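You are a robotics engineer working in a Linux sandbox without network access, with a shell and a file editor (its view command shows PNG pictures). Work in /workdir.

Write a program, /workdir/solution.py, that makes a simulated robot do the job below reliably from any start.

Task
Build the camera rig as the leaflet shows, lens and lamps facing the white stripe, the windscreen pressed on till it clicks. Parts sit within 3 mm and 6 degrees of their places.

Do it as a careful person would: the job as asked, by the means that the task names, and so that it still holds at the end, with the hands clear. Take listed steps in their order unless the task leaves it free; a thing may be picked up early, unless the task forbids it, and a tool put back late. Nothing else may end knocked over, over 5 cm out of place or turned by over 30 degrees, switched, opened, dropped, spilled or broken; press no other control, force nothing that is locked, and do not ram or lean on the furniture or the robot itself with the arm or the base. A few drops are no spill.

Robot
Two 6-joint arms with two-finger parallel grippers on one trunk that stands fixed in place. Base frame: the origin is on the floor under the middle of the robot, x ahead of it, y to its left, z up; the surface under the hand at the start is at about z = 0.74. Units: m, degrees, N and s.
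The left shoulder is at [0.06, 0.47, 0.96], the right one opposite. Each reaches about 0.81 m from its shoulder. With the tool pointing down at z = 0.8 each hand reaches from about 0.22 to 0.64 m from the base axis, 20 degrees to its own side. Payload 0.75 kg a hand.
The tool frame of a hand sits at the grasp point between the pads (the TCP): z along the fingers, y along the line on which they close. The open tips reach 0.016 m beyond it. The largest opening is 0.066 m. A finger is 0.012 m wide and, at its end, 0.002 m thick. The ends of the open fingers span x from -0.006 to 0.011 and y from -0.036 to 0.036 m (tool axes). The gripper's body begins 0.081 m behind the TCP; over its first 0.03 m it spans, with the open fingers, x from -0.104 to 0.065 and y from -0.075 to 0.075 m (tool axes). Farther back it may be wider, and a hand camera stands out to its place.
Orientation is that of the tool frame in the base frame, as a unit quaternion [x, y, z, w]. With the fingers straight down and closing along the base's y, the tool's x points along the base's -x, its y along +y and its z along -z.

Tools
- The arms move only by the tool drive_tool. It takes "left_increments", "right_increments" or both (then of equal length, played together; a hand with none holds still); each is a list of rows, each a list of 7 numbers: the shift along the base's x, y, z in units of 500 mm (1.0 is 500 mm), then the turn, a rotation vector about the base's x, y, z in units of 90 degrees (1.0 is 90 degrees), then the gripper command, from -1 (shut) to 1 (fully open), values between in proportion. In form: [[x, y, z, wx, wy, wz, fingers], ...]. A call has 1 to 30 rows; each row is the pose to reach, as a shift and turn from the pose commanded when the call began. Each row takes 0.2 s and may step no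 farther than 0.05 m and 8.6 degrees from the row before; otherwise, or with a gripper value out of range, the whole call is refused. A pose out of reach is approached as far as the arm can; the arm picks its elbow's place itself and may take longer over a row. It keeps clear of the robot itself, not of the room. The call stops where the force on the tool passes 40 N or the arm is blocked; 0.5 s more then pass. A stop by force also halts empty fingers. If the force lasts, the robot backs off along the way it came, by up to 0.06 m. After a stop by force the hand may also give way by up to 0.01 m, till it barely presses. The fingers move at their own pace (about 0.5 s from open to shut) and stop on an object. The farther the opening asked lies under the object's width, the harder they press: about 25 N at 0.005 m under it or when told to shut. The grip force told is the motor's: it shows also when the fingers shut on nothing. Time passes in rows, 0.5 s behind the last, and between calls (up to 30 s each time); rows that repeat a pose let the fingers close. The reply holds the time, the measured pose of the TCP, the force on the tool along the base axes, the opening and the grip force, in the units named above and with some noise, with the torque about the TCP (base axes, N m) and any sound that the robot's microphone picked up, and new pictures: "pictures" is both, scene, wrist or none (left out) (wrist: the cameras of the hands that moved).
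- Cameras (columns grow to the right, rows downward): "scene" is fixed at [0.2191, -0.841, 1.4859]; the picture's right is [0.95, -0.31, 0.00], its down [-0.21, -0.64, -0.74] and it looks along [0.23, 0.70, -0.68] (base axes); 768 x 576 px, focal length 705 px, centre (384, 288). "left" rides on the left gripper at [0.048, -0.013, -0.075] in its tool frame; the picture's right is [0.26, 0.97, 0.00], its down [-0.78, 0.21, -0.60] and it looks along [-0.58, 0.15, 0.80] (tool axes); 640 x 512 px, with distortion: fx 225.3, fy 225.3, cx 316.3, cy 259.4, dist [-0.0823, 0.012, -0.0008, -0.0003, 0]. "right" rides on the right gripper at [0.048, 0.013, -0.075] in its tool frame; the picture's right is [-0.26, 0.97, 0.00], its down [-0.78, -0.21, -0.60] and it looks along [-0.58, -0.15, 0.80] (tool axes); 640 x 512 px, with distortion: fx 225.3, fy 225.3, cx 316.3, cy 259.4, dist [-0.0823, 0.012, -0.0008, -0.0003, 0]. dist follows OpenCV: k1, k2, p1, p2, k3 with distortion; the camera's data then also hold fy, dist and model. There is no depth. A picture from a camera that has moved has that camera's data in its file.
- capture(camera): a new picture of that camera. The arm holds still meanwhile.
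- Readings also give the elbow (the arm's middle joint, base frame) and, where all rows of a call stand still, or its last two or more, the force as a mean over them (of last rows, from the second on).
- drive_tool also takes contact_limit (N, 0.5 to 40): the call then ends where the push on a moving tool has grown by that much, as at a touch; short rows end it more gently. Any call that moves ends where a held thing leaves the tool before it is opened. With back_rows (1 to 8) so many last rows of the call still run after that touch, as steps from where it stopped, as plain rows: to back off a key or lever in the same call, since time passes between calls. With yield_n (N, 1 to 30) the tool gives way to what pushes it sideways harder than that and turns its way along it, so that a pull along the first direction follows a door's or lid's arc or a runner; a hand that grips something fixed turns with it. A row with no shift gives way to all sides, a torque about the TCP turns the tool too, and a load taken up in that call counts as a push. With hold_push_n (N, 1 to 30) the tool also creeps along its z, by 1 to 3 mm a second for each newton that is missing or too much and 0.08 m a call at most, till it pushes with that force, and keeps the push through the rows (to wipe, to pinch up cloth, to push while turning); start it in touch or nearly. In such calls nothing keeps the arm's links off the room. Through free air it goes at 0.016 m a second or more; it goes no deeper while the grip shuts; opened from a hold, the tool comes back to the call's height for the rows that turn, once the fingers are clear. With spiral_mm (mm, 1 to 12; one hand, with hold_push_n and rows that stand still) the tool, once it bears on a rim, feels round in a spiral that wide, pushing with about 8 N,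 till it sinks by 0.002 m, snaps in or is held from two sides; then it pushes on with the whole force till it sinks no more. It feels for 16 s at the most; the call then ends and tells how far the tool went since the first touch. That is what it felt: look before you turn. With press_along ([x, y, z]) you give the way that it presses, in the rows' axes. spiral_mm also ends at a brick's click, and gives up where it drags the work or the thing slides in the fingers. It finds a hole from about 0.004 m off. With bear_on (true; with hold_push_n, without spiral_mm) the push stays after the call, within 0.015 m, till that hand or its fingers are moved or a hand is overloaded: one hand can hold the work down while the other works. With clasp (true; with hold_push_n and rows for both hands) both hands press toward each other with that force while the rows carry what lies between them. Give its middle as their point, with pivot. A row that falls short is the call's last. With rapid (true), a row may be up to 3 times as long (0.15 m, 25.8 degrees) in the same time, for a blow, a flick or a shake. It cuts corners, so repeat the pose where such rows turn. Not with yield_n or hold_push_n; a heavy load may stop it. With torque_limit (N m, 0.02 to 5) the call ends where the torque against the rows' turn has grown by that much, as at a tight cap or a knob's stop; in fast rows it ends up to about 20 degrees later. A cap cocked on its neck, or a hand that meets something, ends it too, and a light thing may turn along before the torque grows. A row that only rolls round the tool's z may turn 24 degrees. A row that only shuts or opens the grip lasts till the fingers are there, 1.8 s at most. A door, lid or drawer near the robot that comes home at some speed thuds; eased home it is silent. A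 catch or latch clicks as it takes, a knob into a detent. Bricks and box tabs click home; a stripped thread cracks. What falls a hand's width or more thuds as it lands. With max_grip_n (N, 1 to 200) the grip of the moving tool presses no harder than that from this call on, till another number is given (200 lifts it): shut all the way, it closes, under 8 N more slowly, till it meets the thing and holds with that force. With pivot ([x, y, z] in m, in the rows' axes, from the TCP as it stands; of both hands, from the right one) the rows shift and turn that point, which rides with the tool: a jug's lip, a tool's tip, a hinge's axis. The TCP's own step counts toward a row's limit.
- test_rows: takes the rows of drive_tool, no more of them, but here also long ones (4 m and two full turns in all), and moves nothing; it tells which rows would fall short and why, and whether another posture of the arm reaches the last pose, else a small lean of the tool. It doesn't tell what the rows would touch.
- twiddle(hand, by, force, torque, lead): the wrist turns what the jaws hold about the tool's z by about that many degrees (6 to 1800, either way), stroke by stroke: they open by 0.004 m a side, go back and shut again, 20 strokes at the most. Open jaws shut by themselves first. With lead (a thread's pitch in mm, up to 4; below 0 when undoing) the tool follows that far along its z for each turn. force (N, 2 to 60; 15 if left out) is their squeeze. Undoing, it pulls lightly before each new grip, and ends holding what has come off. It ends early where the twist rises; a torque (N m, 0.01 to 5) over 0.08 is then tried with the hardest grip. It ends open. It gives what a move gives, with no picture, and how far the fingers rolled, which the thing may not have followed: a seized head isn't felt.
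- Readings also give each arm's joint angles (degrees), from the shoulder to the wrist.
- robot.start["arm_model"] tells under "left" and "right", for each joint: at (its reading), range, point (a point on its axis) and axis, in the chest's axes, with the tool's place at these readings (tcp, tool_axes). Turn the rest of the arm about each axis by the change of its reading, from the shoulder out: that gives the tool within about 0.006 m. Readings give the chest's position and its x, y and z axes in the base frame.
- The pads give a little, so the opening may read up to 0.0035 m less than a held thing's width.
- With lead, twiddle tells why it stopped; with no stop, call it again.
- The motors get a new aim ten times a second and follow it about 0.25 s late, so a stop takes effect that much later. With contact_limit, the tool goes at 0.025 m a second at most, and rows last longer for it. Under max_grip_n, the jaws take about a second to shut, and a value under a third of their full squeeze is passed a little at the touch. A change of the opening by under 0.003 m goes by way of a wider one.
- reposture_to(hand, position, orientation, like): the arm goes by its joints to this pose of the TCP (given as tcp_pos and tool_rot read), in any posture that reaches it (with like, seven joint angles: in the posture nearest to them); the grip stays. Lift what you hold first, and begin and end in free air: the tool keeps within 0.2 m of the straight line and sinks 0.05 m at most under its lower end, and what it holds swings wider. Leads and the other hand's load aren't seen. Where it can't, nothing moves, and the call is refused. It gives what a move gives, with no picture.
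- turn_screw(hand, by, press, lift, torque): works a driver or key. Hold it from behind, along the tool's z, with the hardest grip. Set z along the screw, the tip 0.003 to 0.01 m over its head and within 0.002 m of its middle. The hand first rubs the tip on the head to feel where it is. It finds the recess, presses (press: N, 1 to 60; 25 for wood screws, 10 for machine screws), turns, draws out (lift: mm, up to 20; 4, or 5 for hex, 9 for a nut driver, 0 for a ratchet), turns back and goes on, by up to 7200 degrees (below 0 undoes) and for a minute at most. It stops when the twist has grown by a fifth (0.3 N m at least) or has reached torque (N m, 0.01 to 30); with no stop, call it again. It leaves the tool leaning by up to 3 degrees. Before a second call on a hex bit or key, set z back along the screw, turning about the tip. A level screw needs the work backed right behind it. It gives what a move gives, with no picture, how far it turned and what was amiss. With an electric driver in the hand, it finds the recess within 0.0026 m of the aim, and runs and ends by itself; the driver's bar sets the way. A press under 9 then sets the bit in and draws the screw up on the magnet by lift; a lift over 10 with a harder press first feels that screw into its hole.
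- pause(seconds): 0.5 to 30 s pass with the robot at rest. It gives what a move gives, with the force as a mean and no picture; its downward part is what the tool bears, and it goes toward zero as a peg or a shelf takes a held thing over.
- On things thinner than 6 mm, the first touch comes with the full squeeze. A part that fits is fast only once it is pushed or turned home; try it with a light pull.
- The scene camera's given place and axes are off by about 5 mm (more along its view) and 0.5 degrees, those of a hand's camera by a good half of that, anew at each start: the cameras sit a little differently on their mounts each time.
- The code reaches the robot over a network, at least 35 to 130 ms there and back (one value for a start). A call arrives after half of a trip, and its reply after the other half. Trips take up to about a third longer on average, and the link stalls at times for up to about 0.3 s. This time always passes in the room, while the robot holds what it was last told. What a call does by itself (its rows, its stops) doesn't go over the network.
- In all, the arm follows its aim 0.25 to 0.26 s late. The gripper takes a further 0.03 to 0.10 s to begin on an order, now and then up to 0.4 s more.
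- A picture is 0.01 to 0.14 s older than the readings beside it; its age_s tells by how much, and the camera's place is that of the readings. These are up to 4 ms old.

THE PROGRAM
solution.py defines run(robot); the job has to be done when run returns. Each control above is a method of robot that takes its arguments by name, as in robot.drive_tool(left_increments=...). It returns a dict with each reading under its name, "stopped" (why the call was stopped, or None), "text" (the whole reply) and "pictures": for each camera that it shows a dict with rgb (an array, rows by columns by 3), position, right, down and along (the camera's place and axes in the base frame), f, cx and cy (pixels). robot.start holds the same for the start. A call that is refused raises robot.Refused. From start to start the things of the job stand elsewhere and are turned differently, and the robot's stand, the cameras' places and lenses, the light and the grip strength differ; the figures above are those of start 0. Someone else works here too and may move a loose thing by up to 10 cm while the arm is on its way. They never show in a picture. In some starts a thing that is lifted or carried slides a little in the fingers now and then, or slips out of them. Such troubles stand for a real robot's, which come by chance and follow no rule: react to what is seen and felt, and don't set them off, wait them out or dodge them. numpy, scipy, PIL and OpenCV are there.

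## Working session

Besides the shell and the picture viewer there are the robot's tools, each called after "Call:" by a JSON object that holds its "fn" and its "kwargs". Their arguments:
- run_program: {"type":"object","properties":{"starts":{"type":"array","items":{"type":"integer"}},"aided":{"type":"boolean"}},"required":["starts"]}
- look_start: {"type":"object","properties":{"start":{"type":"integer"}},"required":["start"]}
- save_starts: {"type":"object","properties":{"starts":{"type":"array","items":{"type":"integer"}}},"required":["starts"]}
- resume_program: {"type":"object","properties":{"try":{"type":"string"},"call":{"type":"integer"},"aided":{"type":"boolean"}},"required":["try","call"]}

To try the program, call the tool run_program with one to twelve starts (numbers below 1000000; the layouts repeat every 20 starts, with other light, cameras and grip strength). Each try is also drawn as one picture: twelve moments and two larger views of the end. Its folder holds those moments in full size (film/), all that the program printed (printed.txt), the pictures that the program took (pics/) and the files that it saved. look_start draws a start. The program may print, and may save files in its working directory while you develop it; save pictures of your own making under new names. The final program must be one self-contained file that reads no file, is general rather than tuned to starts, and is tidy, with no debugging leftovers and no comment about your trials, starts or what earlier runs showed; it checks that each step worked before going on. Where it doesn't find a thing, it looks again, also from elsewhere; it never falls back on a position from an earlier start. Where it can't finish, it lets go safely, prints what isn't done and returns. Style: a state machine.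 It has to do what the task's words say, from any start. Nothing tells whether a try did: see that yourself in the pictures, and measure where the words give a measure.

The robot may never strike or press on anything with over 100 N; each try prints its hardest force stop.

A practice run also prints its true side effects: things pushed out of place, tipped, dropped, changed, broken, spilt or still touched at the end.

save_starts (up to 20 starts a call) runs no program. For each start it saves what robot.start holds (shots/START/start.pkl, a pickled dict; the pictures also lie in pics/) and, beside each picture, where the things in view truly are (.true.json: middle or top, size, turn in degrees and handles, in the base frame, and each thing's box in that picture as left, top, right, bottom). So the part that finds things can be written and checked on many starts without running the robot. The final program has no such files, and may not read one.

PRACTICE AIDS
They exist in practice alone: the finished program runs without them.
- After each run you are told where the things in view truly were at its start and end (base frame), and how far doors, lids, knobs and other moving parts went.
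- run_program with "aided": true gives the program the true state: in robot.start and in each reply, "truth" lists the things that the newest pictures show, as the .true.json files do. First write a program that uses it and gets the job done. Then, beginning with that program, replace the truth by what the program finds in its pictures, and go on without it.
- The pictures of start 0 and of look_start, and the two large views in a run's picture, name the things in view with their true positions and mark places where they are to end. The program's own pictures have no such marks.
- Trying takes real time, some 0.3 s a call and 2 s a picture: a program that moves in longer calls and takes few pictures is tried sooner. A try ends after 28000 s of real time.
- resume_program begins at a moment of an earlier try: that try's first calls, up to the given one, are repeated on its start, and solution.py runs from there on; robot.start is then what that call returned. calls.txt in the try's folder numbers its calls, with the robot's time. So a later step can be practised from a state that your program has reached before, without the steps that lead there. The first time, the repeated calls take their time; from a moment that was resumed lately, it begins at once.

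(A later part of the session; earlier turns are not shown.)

```bash
cd /workdir && export OMP_NUM_THREADS=1 OPENBLAS_NUM_THREADS=1; cat after.sh; ./after.sh q 2>/dev/null | cut -c1-200 | head -20; cat tr.py; cat src/i_job.py
```

```text
#!/bin/bash
# after.sh : copies solution.py into the newest run's folders and prints their compact traces
cd /workdir; n=$(ls runs | sort | tail -1 | cut -c1-3)
for d in runs/${n}_*; do [ -f $d/prog.py ] || cp solution.py $d/prog.py; echo "## $d"; [ "$1" = q ] || python tr.py $(basename $d); done
## runs/018_start121
## runs/018_start122
## runs/018_start124
## runs/018_start125
## runs/018_start126
## runs/018_start127
## runs/018_start128
## runs/018_start130
## runs/018_start131
## runs/018_start133
## runs/018_start135
## runs/018_start137
"""tr.py RUN [from to] : compact trace; with call numbers the full lines"""
import sys,glob,re
L=open(glob.glob(f'runs/{sys.argv[1]}*/trace.txt')[0]).read().split('\n')[:-1]
if len(sys.argv)>2:
    for l in L:
        if int(sys.argv[2])<=int(l.split()[0])<=int(sys.argv[3]): print(re.sub(r' +',' ',l).replace('-0.0','0').replace(' 0.0',' 0'))
else:
    out=''
    for l in L:
        w=l.split()
        if w[2]=='==': out+='\n'+' '.join(w[:2]+w[3:])+' :'
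        elif w[2]=='SETBACK': out+=' !!['+w[0]+' '+' '.join(w[4:])[:60]+']'
        elif w[2]=='see':
            m=re.findall(r'([a-z]{3})(\d+)',l.split('|')[1]);k=out.split('\n')[-1].split();kind=k[k.index('cost')-2][:3] if 'cost' in k else ''
            out+=' '+w[3]+'='+('/'.join(v for n,v in m if n==kind) or '-')
        elif w[2] in('creep','push'): out+=' '+w[2][0]+('(click)' if 'click' in l else '')
        elif w[3]=='->' and w[4] in('SEARCH','PRESS_HOME','FINISH'): out+=' '+w[4][:5]+w[0]
        if 'sound' in l: out+=' {'+l.split('sound')[1][:30]+'}'
    print(out)


# ---------------------------------------------------------------- the job

# Poses of the left hand for the first look round (x, y, z, heading, tilt); the right hand mirrors them.
PARKED = (0.30, 0.50, 1.05, 0, 10)
LOOK_ROUND = (PARKED, (0.48, 0.30, 0.95, 25, -30), (0.37, 0.18, 0.94, -20, -17), (0.41, 0.26, 0.96, -22, 17),
              (0.56, 0.20, 0.95, -7, 33))
SEARCH_POINTS = np.array([(x, y, TABLE_Z) for y in (0.0, 0.22, -0.22, 0.44, -0.44) for x in (0.33, 0.6)])
BESIDE = np.array([[0, 0], [0, 0], [0, 1.2], [0, -1.2], [1.2, 0], [-1.2, 0]]) * MM     # aims of the tries at a mouth
MOST_SETBACKS = 15      # for one step


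class State(enum.Enum):
    SURVEY = enum.auto()
    CHOOSE = enum.auto()
    SEARCH = enum.auto()
    APPROACH = enum.auto()
    GRASP = enum.auto()
    CARRY = enum.auto()
    SET_DOWN = enum.auto()
    INSERT = enum.auto()
    PRESS_HOME = enum.auto()
    CHECK = enum.auto()
    INSPECT = enum.auto()
    RECOVER = enum.auto()
    FINISH = enum.auto()
    DONE = enum.auto()


def least_gap(shape, place, seat):
    """The twist from a seat to a place in the seat's axes, less the turn that leaves the shape alike; and that turn."""
    local, period = inv(seat) @ place, 2 * np.pi / shape.symmetry if shape.symmetry else 1e-9
    alike = pose(rot_z(period * np.round(np.arctan2(local[1, 0] - local[0, 1], local[0, 0] + local[1, 1]) / period)))
    return gap(local @ inv(alike), np.eye(4)), alike


def squared(shape, T, middle):
    """A part's pose in the tool's axes once the pads have turned it square and centred its point `middle`."""
    closing = T[1, :3] * (np.abs(T[1, :3]) == np.abs(T[1, :3]).max() if shape.symmetry else [1, 1, 0])
    axis, pads = T[:3, :3] @ unit(closing), pose(p=PAD)
    T = pads @ pose(turn(unit(np.cross(axis, [0, 1, 0])) * np.arccos(min(axis[1], 1)))) @ inv(pads) @ T
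    return shifted(T, [0, -apply(T, middle)[1], 0])


class Job:
    """The state machine: each state is the method of its name and gives the next state."""

    def __init__(self, robot):
        self.robot, self.world = robot, World(robot.start)
        self.belief, self.planner, self.driver = self.world.belief, Planner(self.world), Driver(robot, self.world)
        self.lenient = Planner(self.world, margin=-0.5 * MM, grace=3 * MM)
        self.built, self.setbacks = {}, collections.Counter()
        self.name = "left"                      # the hand at work
        self.step = self.part = self.way = None
        self.origin = self.held_width = None    # where the part in the hand was taken up, and its width
        self.only_moving = False                # whether that part goes to a stop whatever its grasp
        self.stumbles = 0                       # setbacks since it was taken up
        self.views, self.lost_at, self.unchecked = [], None, []
        self.clicked = self.inspected = False

    def run(self):
        """A setback, a refused call or a fit that breaks down leads to recovery."""
        state = State.SURVEY
        while state is not State.DONE:
            try:
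                state = getattr(self, state.name.lower())()
            except (Setback, self.robot.Refused, ValueError) as setback:
                print(f"{self.step.name if self.step else 'look round'}: {setback}")
                state = State.DONE if state is State.FINISH else State.RECOVER

    # ---- what is at hand

    @property
    def hand(self):
        return self.world.hands[self.name]

    @property
    def holding(self):
        return self.part is not None and self.part.parent is self.hand

    @property
    def host(self):
        return self.built[self.step.host]

    @property
    def seat(self):
        return self.host.place() @ self.step.seat

    @property
    def slipped_out(self):
        return self.world.openings[self.name] < max(self.held_width - 4 * MM, 0.6 * self.held_width)

    @property
    def next_step(self):
        return next((step for step in STEPS if step.name not in self.built), None)

    @property
    def can_go_on(self):
        return self.next_step is None or not self.world.lacking("base", "leaflet") and self.loose(self.next_step.kind)

    def loose(self, kind=None):
        return [body for body in self.world.bodies if body.kind in GRIPS and kind in (None, body.kind)
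                and body not in self.built.values()]

    # ---- looking

    def see(self, reply, doubtful=(), calibrate=False):
        """Takes in the picture of the hand at work."""
        view = self.world.view(self.name, reply["pictures"][self.name], calibrate)
        self.world.observe(view, doubtful)
        return view

    def see_scene(self):
        self.keep(self.world.view("scene", self.robot.capture(camera="scene")["pictures"]["scene"]))
        self.world.observe(self.views[-1])

    def look_at(self, point):
        """Looks at a point from a side that the kept views don't show. Gives the view, or None if no hand can."""
        lookout = self.planner.lookout(point, [view.camera.place()[:3, 3] for view in self.views])
        if lookout is None:
            return None
        self.driver.arms[lookout[0]].opening = FULL_OPENING
        self.keep(self.see(self.travel(*lookout, look=True)))
        return self.views[-1]

    def absent(self, body):
        """Whether looks from two more sides bear out that a thing isn't where it should be."""
        in_sight = False
        for view in filter(None, (self.look_at(body.middle()) for _ in range(2))):
            if view.confirms(body):
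                return False
            in_sight |= body in view.shares
        self.world.missed.discard(body)
        return in_sight

    def scan(self, point):
        """Looks at a point once more, and adds the missing things that the last views show."""
        self.look_at(point)
        if len(self.views) < 2:
            return
        known, views = set(self.world.bodies), registered(self.views[-3:])
        find_in_racks(self.world, views)
        if not self.world.lacking("base"):
            self.find_in_seats(views)
            for kind in self.world.lacking(*GRIPS):
                mouths = [(self.built[step.host].place() @ step.seat, step.depth * MM) for step in STEPS
                          if step.kind == kind and step.host in self.built and step.name not in self.built]
                find_fallen(self.world, views, kind, point, mouths)
        take_stock(self.world, self.views[-3:])
        self.unchecked += [part for part in self.loose() if part not in known]

    def find_in_seats(self, views):
        hosts = dict(self.built, base=self.world.of_kind("base")[0])
        for step in STEPS:
            if step.name not in hosts and step.host in hosts and self.world.lacking(step.kind):
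                part = adopt(self.world, views, step.kind, step.seat, spread(1.0, 1.5), hosts[step.host], SURE_FIT)
                hosts.update({step.name: part} if part else {})

    def keep(self, view):
        """Keeps a view for later, with the camera's place as it is now."""
        if view.camera.parent is not None:
            view.camera = self.belief.snapshot(view.camera)
        self.views.append(view)
        if self.step and len(self.views) > 3:
            self.views[-4].maps.clear()

    def forget_views(self):
        for view in self.views:
            if view.camera not in self.world.cameras.values():
                self.belief.remove(view.camera)
        self.views = []

    def lose(self, body, view=None):
        """Gives up a thing's place; a picture that should have shown it may show where it is now."""
        middle = body.middle()
        self.setbacks[self.step] += 1
        self.world.remove(body)
        beneath = relief(self.world, grid_around(middle, 0.04, GRID_STEP)).max()
        self.lost_at = np.r_[middle[:2], min(beneath, middle[2])]
        self.built = {name: part for name, part in self.built.items() if part in self.world.bodies}
        self.part = None
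        if view:
            self.keep(view)
        return State.SEARCH

    # ---- moving

    def posted(self, name, x, y, z, heading, tilt):
        chain = self.world.hands[name].chain
        return chain.inverse(pose(aimed(-chain.sign * heading * DEG, tilt * DEG), (x, -chain.sign * y, z)))

    def travel(self, name, goal, look=False):
        """Takes an arm to the joint readings, clear of all things; the other arm is parked first."""
        for other in HANDS:
            if other != name:
                self.park(other)
        self.name = name
        return self.follow_route(name, goal, look)

    def follow_route(self, name, goal, look=False):
        path = self.planner.route(name, goal, self.driver.arms[name].opening or self.world.openings[name],
                                  self.part if self.holding else None)
        if path is None:
            raise Setback("no clear way")
        return self.driver.travel({name: path}, look)

    def park(self, name):
        goal = self.posted(name, *PARKED)
        if np.abs(self.world.hands[name].q - goal).max() > 5 * DEG:
            self.follow_route(name, goal)

    def reading(self, name, tool):
        return self.driver.arms[name].readings([tool])[0]

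    def back_off(self, look=False):
        return self.driver.glide(self.name, [backed(self.hand.place(), STANDOFF)], look, 20 * MM)

    # ---- the part in the hand

    def push(self, force, look=False):
        """Pushes the part down with a force; with none, relaxes the arm."""
        return self.driver.push(self.name, -force * UP, self.part.T[:3, 3], look)

    def lower(self, distance, stride):
        """Lowers the part for as long as it follows, with a light push where it sticks. Tells whether it got so far."""
        def height():
            return self.part.place()[2, 3]

        goal = height() - distance
        while height() > goal:
            before, way = height(), min(stride, height() - goal + 2 * MM)
            self.driver.slide(self.name, [shifted(self.hand.place(), -way * UP)])
            if height() > max(goal, before - max(way / 2, 1 * MM)):
                self.push(3)
            if height() > before - 1 * MM:
                break
        return height() <= goal

    def let_go(self):
        """Relaxes the arm, opens the fingers, draws them back and looks at the part."""
        part = self.part
        self.push(0)
        self.belief.attach(part, self.host if self.way.seats else None)
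        self.belief.loosen(part, spread(1.0, 2.0))
        if self.way.seats:
            miss, alike = least_gap(part.shape, part.place(), self.seat)
            drop = max(miss[2], 0) / 2
            doubt = spread(1.0, 1.0, 1.5 + drop / MM, 2.0, 2.0, 2.0)
            self.belief.reset(part, shifted(self.step.seat, drop * UP) @ alike, doubt)
            self.allow_for_play()
        self.driver.grip(self.name, self.world.openings[self.name] + LET_GO_BY + 2 * MM)
        return self.see(self.back_off(look=True), doubtful=[part])

    def put_down(self):
        """Lowers the part onto whatever is under it, and lets go."""
        self.way.seats = False
        with contextlib.suppress(Setback):
            self.lower(self.part.middle()[2] - TABLE_Z, 10 * MM)
        self.let_go()

    def allow_for_play(self):
        """The parts under the seat may have rocked in their pockets."""
        body = self.host
        while body.parent is not None:
            self.belief.loosen(body, spread(0.2, 0.2, 0.05, 0.7, 0.7, 0.7))
            body = body.parent

    def see_held(self, reply, guesses=()):
        """Takes in a picture with the part in the hand, where it may have slid between the pads."""
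        if self.slipped_out:
            raise Setback("the part has slipped out")
        part, before = self.part, self.part.T
        self.belief.loosen(part, spread(1.5, 0.2, 1.5, 0.5, 3.0, 0.5))
        view = self.see(reply)
        if view.shares.get(part, 0) < SURE_FIT:
            share, place = max((self.world.trial(view, part.shape, self.hand.place() @ T, sigma, [part])
                                for T in [before, *guesses] for sigma in (spread(3.0, 4.0), spread(6.0, 10.0)) * 2),
                               key=lambda trial: trial[0])
            if share > view.shares.get(part, 0) + 0.08:
                self.belief.reset(part, inv(self.hand.place()) @ place, spread(2.0, 3.0))
                self.world.track(view, part)
            if not view.confirms(part):
                raise Setback("can't see how the part sits in the hand")
        if (np.abs(gap(part.T, before)) < spread(1.0, 1.5)).all():
            self.belief.pin(part, before, spread(0.5, 0.7))
        if not guesses and (np.abs(gap(part.T, inv(self.way.tool))) > spread(5.0, 7.0)).any():
            raise Setback("the part has slid in the fingers")

    def take_back(self):
        """Turns the part's way round, to where it was taken up."""
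        self.way, self.only_moving = dataclasses.replace(self.way, target=self.origin, seats=False), True

    def aim(self, height, beside=(0, 0)):
        """The tool's pose that has the part's foot a height over its seat."""
        alike = least_gap(self.part.shape, self.part.place(), self.seat)[1]
        return self.seat @ pose(p=(*beside, height)) @ alike @ inv(self.part.T)

    def miss(self):
        """How the part lies against its seat."""
        return least_gap(self.part.shape, self.part.place(), self.seat)[0]

    def creep_to(self, height, beside=(0, 0), look=False, slack=1.2):
        sigma = spread(0.3, 0.3, slack, 0.7, 0.7, 0.6 if self.part.shape.symmetry else 5.0)
        return self.driver.creep(self.name, self.aim(height, beside), self.part.T[:3, 3], -UP, sigma, look)

    def accept(self, part):
        """Counts the step as done if the part sits in its seat."""
        miss, alike = least_gap(part.shape, part.place(), self.seat)
        if (np.abs(miss) > spread(3.0, 3.0, 3.5, 6, 6, 6)).any() or part.kind == "windscreen" and not self.clicked:
            return False
        self.belief.attach(part, self.host)
        part.T = part.T @ inv(alike)
        self.belief.pin(part, self.step.seat, spread(0.4, 0.4, 0.4, 0.6, 0.6, 1.2))
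        self.built[self.step.name] = part
        return True

    # ---- states

    def survey(self):
        """Looks round with both hands and finds the things."""
        reply = self.robot.start
        for number, post in enumerate((None,) + LOOK_ROUND):
            if post:
                reply = self.driver.travel({name: [self.posted(name, *post)] for name in HANDS}, look=True)
            for name in HANDS:
                view = self.world.view(name, reply["pictures"][name], calibrate=number < 3)
                self.keep(view)
                if self.world.lacking("base"):
                    find_base(self.world, view)
                self.world.observe(view)
            if post is PARKED:
                self.see_scene()
        take_stock(self.world, self.views)
        self.forget_views()
        self.world.missed.clear()
        self.unchecked = self.loose()
        return State.CHOOSE

    def choose(self):
        """Clears up doubts about the things, then picks the next step, its part and the way to take it."""
        self.part, self.step = None, self.next_step
        if self.setbacks[self.step] > MOST_SETBACKS:
            return State.FINISH
        for body in self.world.bodies:
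            if body in self.world.missed and self.absent(body):
                return self.lose(body)
        if self.step is None:
            return State.FINISH if self.inspected else State.INSPECT
        if self.lost_at is not None or not self.can_go_on:
            return State.SEARCH
        self.forget_views()
        self.built["base"], = self.world.of_kind("base")
        parts = self.loose(self.step.kind)
        if any(map(self.accept, parts)):
            return State.CHOOSE
        self.only_moving = True
        while self.unchecked:
            self.part = self.unchecked.pop()
            self.way = self.part in self.loose() and self.planner.rescue(self.part, self.built["base"])
            if self.way:
                return State.APPROACH
        self.only_moving = False
        parts = [part for part in parts if overlaps(part.shape, self.seat, [part])] or parts
        ways = {part: self.planner.pick(part, self.seat, self.step) or self.lenient.pick(part, self.seat, self.step)
                or self.planner.shift(part) or self.lenient.shift(part) for part in parts}
        self.way = cheapest(ways.values())
        if self.way is None:
            self.lose(parts[0])
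            raise Setback("no way to take the part")
        self.part = next(part for part, way in ways.items() if way is self.way)
        return State.APPROACH

    def search(self):
        """Looks for what is missing: around where it was, then all over."""
        points = SEARCH_POINTS
        if self.lost_at is not None:
            below = np.r_[self.lost_at[:2], TABLE_Z]
            points = [self.lost_at, self.lost_at, below, below, *points[np.argsort(norm(points - below))]]
        self.lost_at = None
        for point in points:
            if self.world.lacking("base", "leaflet", *GRIPS):
                self.scan(point)
        if not self.can_go_on:
            self.forget_views()
            self.setbacks[self.step] += MOST_SETBACKS // 3
            raise Setback("the part isn't to be seen")
        return State.CHOOSE

    def approach(self):
        """Brings the open fingers round the part, with a look from afar and one from close by."""
        part, way = self.part, self.way
        self.driver.arms[way.hand].opening = min(way.width + OPEN_BY, FULL_OPENING)
        reply = self.travel(way.hand, self.reading(way.hand, backed(part.place() @ way.tool, STANDOFF)), look=True)
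        self.belief.loosen(part, spread(2.0, 2.0, 0.3, 0.3, 0.3, 3.0))
        view = self.see(reply, doubtful=[part], calibrate=True)
        other_way = turned_over(self.world, view, part)
        if other_way is not None:
            self.belief.attach(part, None)
            self.belief.reset(part, other_way, spread(1.5, 1.5))
            self.world.track(view, part)
            raise Setback("the part lies the other way round")
        if not view.confirms(part):
            return self.lose(part, view)
        if self.world.missed and not self.setbacks[self.step]:
            raise Setback("something nearby may have moved")
        tool = part.place() @ way.tool
        view = self.see(self.driver.glide(way.hand, [backed(tool, STANDOFF - 8 * MM), backed(tool, 12 * MM)], True))
        if not view.confirms(part):
            return self.lose(part, self.see(self.back_off(look=True)))
        for _ in range(3):
            tool = part.place() @ way.tool
            self.driver.creep(way.hand, tool, PAD, tool[:3, 2], spread(0.5, 0.5, 0.8, 1.0, 1.0, 1.0))
            if (np.abs(gap(inv(tool) @ self.hand.place(), np.eye(4))) < spread(1.8, 1.2, 1.8, 2.0, 3.0, 2.0)).all():
                break
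        return State.GRASP

    def grasp(self):
        """Shuts the fingers, checks the width, lifts the part and looks at how it sits."""
        part, self.origin, self.stumbles = self.part, self.part.place(), 0
        self.driver.grip(self.name, 0)
        self.held_width = self.world.openings[self.name]
        narrowest = min(grip[1] for grip in GRIPS[part.kind]) * MM
        if not max(narrowest - 4.5 * MM, narrowest / 4) < self.held_width < self.way.width + 3 * MM:
            self.belief.loosen(part, spread(3.0, 3.0, 0.5, 1.0, 1.0, 8.0))
            self.driver.grip(self.name, self.way.width + OPEN_BY)
            raise Setback("the fingers missed the part")
        self.belief.attach(part, self.hand)
        self.belief.loosen(part, spread(0.8, 1.0, 0.8, 1.5, 1.5, 2.0))
        guesses = [squared(part.shape, part.T, apply(self.way.tool, PAD)), part.T]
        part.T = guesses[0]
        self.see_held(self.driver.glide(self.name, [shifted(self.hand.place(), LIFT * UP)], look=True), guesses)
        return State.CARRY

    def carry(self):
        """Plans anew for the grasp as it is, and carries the part over its seat or its stop."""
        part = self.part
        self.way.tool = inv(part.T)
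        if not self.only_moving:
            grasp = {self.name: Grasps(self.way.tool[None], np.array([self.held_width]), np.zeros(1))}
            square = np.abs(part.T[1, :3]).max() > np.cos(7 * DEG) or not part.shape.symmetry
            way = (self.lenient.onward if square else self.lenient.stop)(part, grasp, self.seat, self.step)
            self.setbacks[self.step] += way is None or way.seats < self.way.seats
            if way is None and self.way.seats:
                self.take_back()
            self.way = way or self.way
        tool = shifted(self.way.target, (HOVER + self.way.seats * self.step.depth * MM) * UP) @ self.way.tool
        reply = self.travel(self.name, self.reading(self.name, tool), look=True)
        if self.way.seats:
            self.allow_for_play()
        self.see_held(reply)
        if self.way.seats and self.host in self.world.missed:
            self.take_back()
            raise Setback("the seat isn't where it was")
        return State.INSERT if self.way.seats else State.SET_DOWN

    def set_down(self):
        """Leaves the part on the table."""
        part = self.part
        self.setbacks[self.step] += 1
        self.driver.slide(self.name, [shifted(self.way.target, h * UP) @ inv(part.T) for h in (12 * MM, -2 * MM)])
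        self.push(1.5)
        view = self.let_go()
        if not view.confirms(part):
            return self.lose(part, view)
        if (np.abs(gap(resting(part, TABLE_Z), part.place())) < spread(5.0, 6.0)).all():
            self.belief.pin(part, resting(part, TABLE_Z), RESTING * [100, 100, 2, 2, 2, 100])
        return State.CHOOSE

    def insert(self):
        """Lines the part up over the mouth by sight and lets it in; from the rim it looks and tries again."""
        depth = self.step.depth * MM
        inside = max(depth - 6 * MM, depth / 2)
        self.driver.heard_click = False
        self.see_held(self.driver.glide(self.name, [self.aim(depth + 10 * MM)], look=True, pace=10 * MM))
        self.see_held(self.creep_to(depth + 5 * MM, look=True))
        for beside in BESIDE * (1 + self.setbacks[self.step] % 3 / 2):
            for height in (3.5, 3.0, 2.5):
                miss = self.miss() - np.r_[beside, np.zeros(4)]
                if norm(miss[:2]) < 0.8 * MM and norm(miss[3:]) < 2.5 * DEG and miss[2] < depth + 7 * MM:
                    break
                self.creep_to(min(miss[2], depth + height * MM), beside)
            self.creep_to(inside - 1.5 * MM, beside, slack=0.8)
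            if self.miss()[2] > inside:
                self.push(3)
            if self.miss()[2] < depth - 2 * MM and self.lower(self.miss()[2] - inside, 5 * MM):
                return State.PRESS_HOME
            self.allow_for_play()
            self.see_held(self.push(0, look=True))
            if self.miss()[2] < inside:
                return State.PRESS_HOME
            self.see_held(self.driver.glide(self.name, [self.aim(depth + 5 * MM)], look=True))
        raise Setback("the part won't go in")

    def press_home(self):
        """Slides the part down to its seat; the windscreen is pressed on till it clicks."""
        self.lower(self.miss()[2] - 2 * MM, 14 * MM)
        if self.step.kind != "windscreen":
            if self.miss()[2] > 4 * MM:
                self.push(7)
            return State.CHECK
        for force in (7, 12, 17, 22):
            if not self.driver.heard_click:
                self.push(force)
        self.clicked = self.driver.heard_click
        if not self.clicked:
            raise Setback("no click")
        return State.CHECK

    def check(self):
        """Lets go and makes sure by sight that the part sits in its place."""
        part = self.part
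        if not self.let_go().confirms(part) and self.absent(part):
            return self.lose(part)
        if not self.accept(part):
            self.belief.attach(part, None)
            raise Setback("the part isn't in its place")
        return State.CHOOSE

    def inspect(self):
        """Looks at the whole rig once more, with the hands out of the way."""
        for name in HANDS:
            self.park(name)
        self.see_scene()
        self.inspected = True
        return State.CHOOSE

    def recover(self):
        """Gets the hand clear after a setback, and goes on unless there were too many."""
        self.setbacks[self.step] += 1
        if self.holding and self.slipped_out:
            self.lose(self.part)
            self.driver.grip(self.name, FULL_OPENING)
        if self.setbacks[self.step] > MOST_SETBACKS + 2:
            return State.FINISH
        self.stumbles += 1
        if self.holding and self.stumbles > 6:
            self.put_down()
        if self.holding:
            over_seat = self.way.seats and norm(self.miss()[:2]) < 10 * MM
            sunk = max(self.step.depth * MM - self.miss()[2], 0) if over_seat else 0
            self.push(0)
            with contextlib.suppress(Setback):
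                self.driver.glide(self.name, [shifted(self.hand.place(), (HOVER + sunk) * UP)])
            if self.stumbles > 3 or self.setbacks[self.step] > MOST_SETBACKS:
                self.take_back()
            return State.RECOVER if self.slipped_out else State.CARRY
        if self.planner.arm_clearance(self.name, self.hand.place()[None], self.hand.q[None], FULL_OPENING) < AMPLE:
            with contextlib.suppress(Setback):
                self.back_off()
        return State.CHOOSE

    def finish(self):
        """Tells what isn't done, puts down what is held and draws the hands clear."""
        undone = [step.name for step in STEPS if step.name not in self.built]
        print("Not done: " + ", ".join(undone) if undone else "The rig is built.")
        if self.holding:
            self.put_down()
        for name in HANDS:
            with contextlib.suppress(Setback):
                self.park(name)
        return State.DONE


def run(robot):
    Job(robot).run()
```

```bash
cd /workdir && export OMP_NUM_THREADS=1 OPENBLAS_NUM_THREADS=1; for r in 018_start122 018_start125 018_start121 018_start133; do echo "## $r"; python tr.py $r 2>/dev/null | cut -c1-330; done
```

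```text
## 018_start122
 SEARC6 l6=- l7=- l8=- l9=-
11 61 riser riser left cost 8.9 stop lean 13>10 w 38 : l10=82 l11=70 c c c l12=72 l13=79 p p l14=76
24 103 riser riser right cost 2.5 seats lean 20>20 w 50 : r6=82 r7=77 c r8=81 r9=76 r10=80 c r11=80 c c c p PRESS37 p r12=83
41 134 camera camera right cost 2.1 seats lean 20>20 w 42 : r13=78 r14=76 c r15=77 !![47 DROP] SEARC48 r16=- l15=- r17=- l16=-
55 178 left pole pole left cost 0.6 seats lean 20>20 w 16 : l17=77 l18=65 c l19=72 l20=77 l21=72 c l22=71 c c c c PRESS67 p l23=74
72 210 right pole pole right cost 0.1 seats lean 10>10 w 16 : r18=66 r19=57 c r20=81 r21=89 r22=81 c r23=82 c c c PRESS84 p p r24=83 !![90 the part isn't in its place]
90 242 right pole pole right cost 0.1 seats lean 12>10 w 16 : r25=78 r26=69 c r27=82 r28=88 r29=90 c r30=88 c PRESS99 p r31=84
103 262 left lamp lamp left cost 0.6 seats lean 20>20 w 36 : l24=69 l25=67 c l26=71 !![110 DROP] SEARC111 l27=- l28=-
113 291 right lamp lamp right cost 5.2 stop lean 30>30 w 36 : r32=79 r33=78 c r34=77 !![121 DROP] SEARC122 r35=- l29=-
125 329 right lamp lamp right cost 17.1 stop lean 30>60 w 56 : r36=83 r37=61 c r38=85 r39=89 p p r40=94
138 373 right lamp lamp right cost 6.0 stop lean 40>50 w 36 : r41=51 !![140 the part lies the other way round]
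141 384 right lamp lamp right cost 1.9 seats lean 40>50 w 36 : r42=78 r43=82 c r44=86 r45=78 r46=73 c r47=75 c c PRESS153 p r48=76 FINIS159
## 018_start125

6 17 riser riser left cost 1.1 seats lean 0>0 w 50 : l6=83 l7=82 c l8=84 l9=83 l10=81 c l11=84 c c c c p PRESS21 p l12=79
25 76 camera camera left cost 1.6 seats lean 0>0 w 42 : l13=71 l14=77 c l15=73 !![32 DROP] SEARC33 l16=- r6=-
36 107 camera camera left cost 12.7 stop lean 30>60 w 42 : l17=84 !![39 the part lies the other way round]
40 127 camera camera left cost 1.6 seats lean 0>0 w 42 : l18=71 l19=79 c l20=74 l21=78 l22=77 c l23=76 c PRESS49 p l24=63
53 150 left pole pole right cost 0.1 seats lean 10>10 w 16 : r7=68 r8=63 c r9=84 r10=86 r11=84 c r12=79 c c c c PRESS66 p r13=85
71 183 right pole pole left cost 0.2 seats lean 10>10 w 16 : l25=75 l26=72 c l27=76 l28=82 l29=83 c l30=81 c c c PRESS83 p l31=92 !![87 the part isn't in its place]
87 215 right pole pole left cost 0.1 seats lean 10>10 w 16 : l32=78 l33=77 c c l34=87 l35=79 l36=83 c l37=81 c PRESS97 p l38=88 !![101 the part isn't in its place]
101 241 right pole pole left cost 0.1 seats lean 10>10 w 16 : l39=84 l40=74 c l41=85 l42=81 l43=84 c l44=84 c c p p l45=86 l46=83 c p p l47=84 l48=84 c c p PRESS121 p l49=80
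125 279 left lamp lamp left cost 4.3 stop lean 0>0 w 36 : l50=75 l51=76 c l52=74 !![131 DROP] SEARC132 l53=- l54=-
134 305 left lamp lamp left cost 4.0 seats lean 30>30 w 36 : l55=39 !![135 the part lies the other way round]
136 315 left lamp lamp left cost 4.3 stop lean 0>0 w 36 : l56=79 l57=77 c l58=72 l59=74 p p l60=79
147 340 left lamp lamp right cost 0.2 seats lean 10>10 w 36 : r14=69 r15=76 c r16=75 r17=78 r18=76 c r19=74 c c PRESS158 p r20=60
162 371 right lamp lamp right cost 5.4 stop lean 30>30 w 36 : r21=75 r22=75 c c r23=79 !![169 DROP] SEARC170 r24=- l61=- l62=-
175 413 right lamp lamp left cost 0.5 seats lean 16>20 w 36 : l63=77 l64=80 c l65=77 l66=74 l67=73 c l68=74 c c c c p PRESS190 p l69=81 FINIS196
## 018_start121

6 19 riser riser left cost 4.4 seats lean 40>40 w 38 : l6=77 l7=71 c l8=73 l9=77 l10=78 c l11=79 c c c c p PRESS20 p p p l12=85
27 84 camera camera right cost 9.0 stop lean 0>0 w 42 : r6=72 r7=77 c r8=82 !![34 DROP] SEARC35 r9=- l13=-
38 119 camera camera right cost 11.9 stop lean 30>60 w 42 : r10=75 !![40 the part lies the other way round]
41 134 camera camera right cost 9.2 stop lean 0>0 w 42 : r11=75 r12=77 c r13=79 r14=81 p p r15=73
52 156 camera camera left cost 3.8 seats lean 30>30 w 42 : l14=11 SEARC54 l15=- r16=-
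57 179 camera camera right cost 3.7 seats lean 30>30 w 42 : r17=73 r18=71 c r19=67 r20=77 r21=75 c r22=77 c c p PRESS69 p r23=72
72 207 left pole pole right cost 0.2 seats lean 10>10 w 16 : r24=75 r25=72 c c r26=74 r27=81 r28=81 c r29=79 c c p PRESS86 p r30=79
90 241 right pole pole left cost 0.3 seats lean 9>10 w 16 : l16=80 l17=77 c l18=69 l19=75 l20=86 c l21=88 c c c c p p l22=89 l23=89 c c c c p p PRESS113 p p p p p l24=81 !![124 the part isn't in its place]
124 286 right pole pole left cost 0.4 seats lean 20>20 w 16 : l25=81 l26=66 c c l27=87 l28=78 l29=81 c l30=88 c c c c PRESS137 p l31=81
142 316 left lamp lamp right cost 0.5 seats lean 20>20 w 36 : r31=75 r32=81 c r33=84 !![149 DROP] SEARC150 r34=- r35=-
152 347 right lamp lamp left cost 0.9 seats lean 10>10 w 36 : l32=77 l33=79 c l34=83 !![159 DROP] SEARC160 l35=- l36=- l37=-
164 385 right lamp lamp left cost 18.3 stop lean 35>70 w 56 : l38=83 !![166 the part lies the other way round]
167 399 right lamp lamp left cost 13.3 stop lean 37>70 w 56 : l39=74 l40=71 c l41=74 l42=79 p p l43=76
179 428 right lamp lamp left cost 2.0 seats lean 40>50 w 36 : l44=76 l45=77 c l46=94 l47=94 l48=92 c l49=92 c PRESS189 p l50=76 FINIS195
## 018_start133

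6 17 riser riser left cost 1.8 seats lean 20>20 w 38 : l6=78 l7=75 c l8=77 l9=73 l10=74 c l11=73 c c c p PRESS19 p p l12=77
24 77 camera camera left cost 1.7 seats lean 10>10 w 42 : l13=75 l14=77 c !![29 the fingers missed the part]
30 91 camera camera left cost 1.7 seats lean 10>10 w 42 : l15=73 l16=76 c c l17=77 !![37 DROP] SEARC38 l18=- r6=-
41 117 camera camera right cost 11.7 stop lean 40>50 w 50 : r7=76 r8=78 c c r9=84 r10=78 p p r11=78
54 156 camera camera left cost 1.7 seats lean 10>10 w 42 : l19=73 l20=80 c l21=83 l22=79 l23=76 c l24=76 c c c c p PRESS70 p l25=62
74 194 left pole pole right cost 0.1 seats lean 10>10 w 16 : r12=69 r13=73 c r14=81 r15=79 r16=80 c r17=80 c c PRESS85 p r18=84
89 228 right pole pole left cost 0.2 seats lean 10>10 w 16 : l26=76 l27=68 c l28=76 l29=81 l30=83 c l31=87 c p p l32=85 l33=86 c c p p l34=87 l35=91 c c c c p p p l36=88 !![115 the part has slid in the fingers] p l37=65 l38=92 c l39=92 c c c c p p l40=80 !![126 the part has slid in the fingers] p l41=76 l42=79 c l43=79 c c p p l
142 305 left lamp lamp left cost 3.5 seats lean 50>50 w 36 : l47=82 l48=77 c l49=99 !![149 DROP] SEARC150 l50=- r19=- l51=- r20=- l52=- l53=- r21=- l54=- r22=- l55=- l56=- SEARC170 l57=-
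171 436 left lamp lamp right cost 5.5 stop lean 30>30 w 36 : r23=77 r24=78 c r25=84 r26=73 p p r27=81
183 475 left lamp lamp right cost 0.2 seats lean 10>10 w 36 : r28=80 r29=78 c r30=79 r31=77 r32=76 c r33=75 c PRESS194 p r34=71 !![198 no way to take the part] SEARC199 l58=- l59=- !![202 no way to take the part] SEARC202 l60=- l61=- l62=- r35=- l63=- l64=- l65=- l66=-
213 583 right lamp lamp left cost 22.7 stop lean 20>70 w 31 : l67=85 l68=77 c l69=89 !![219 DROP] SEARC220 l70=- l71=- !![223 no way to take the part] SEARC223 l72=- l73=- !![225 no way to take the part] SEARC225 l74=- l75=- !![227 no way to take the part] SEARC227 l76=- l77=- !![229 no way to take the part] SEARC229 l78=- l79=-
```

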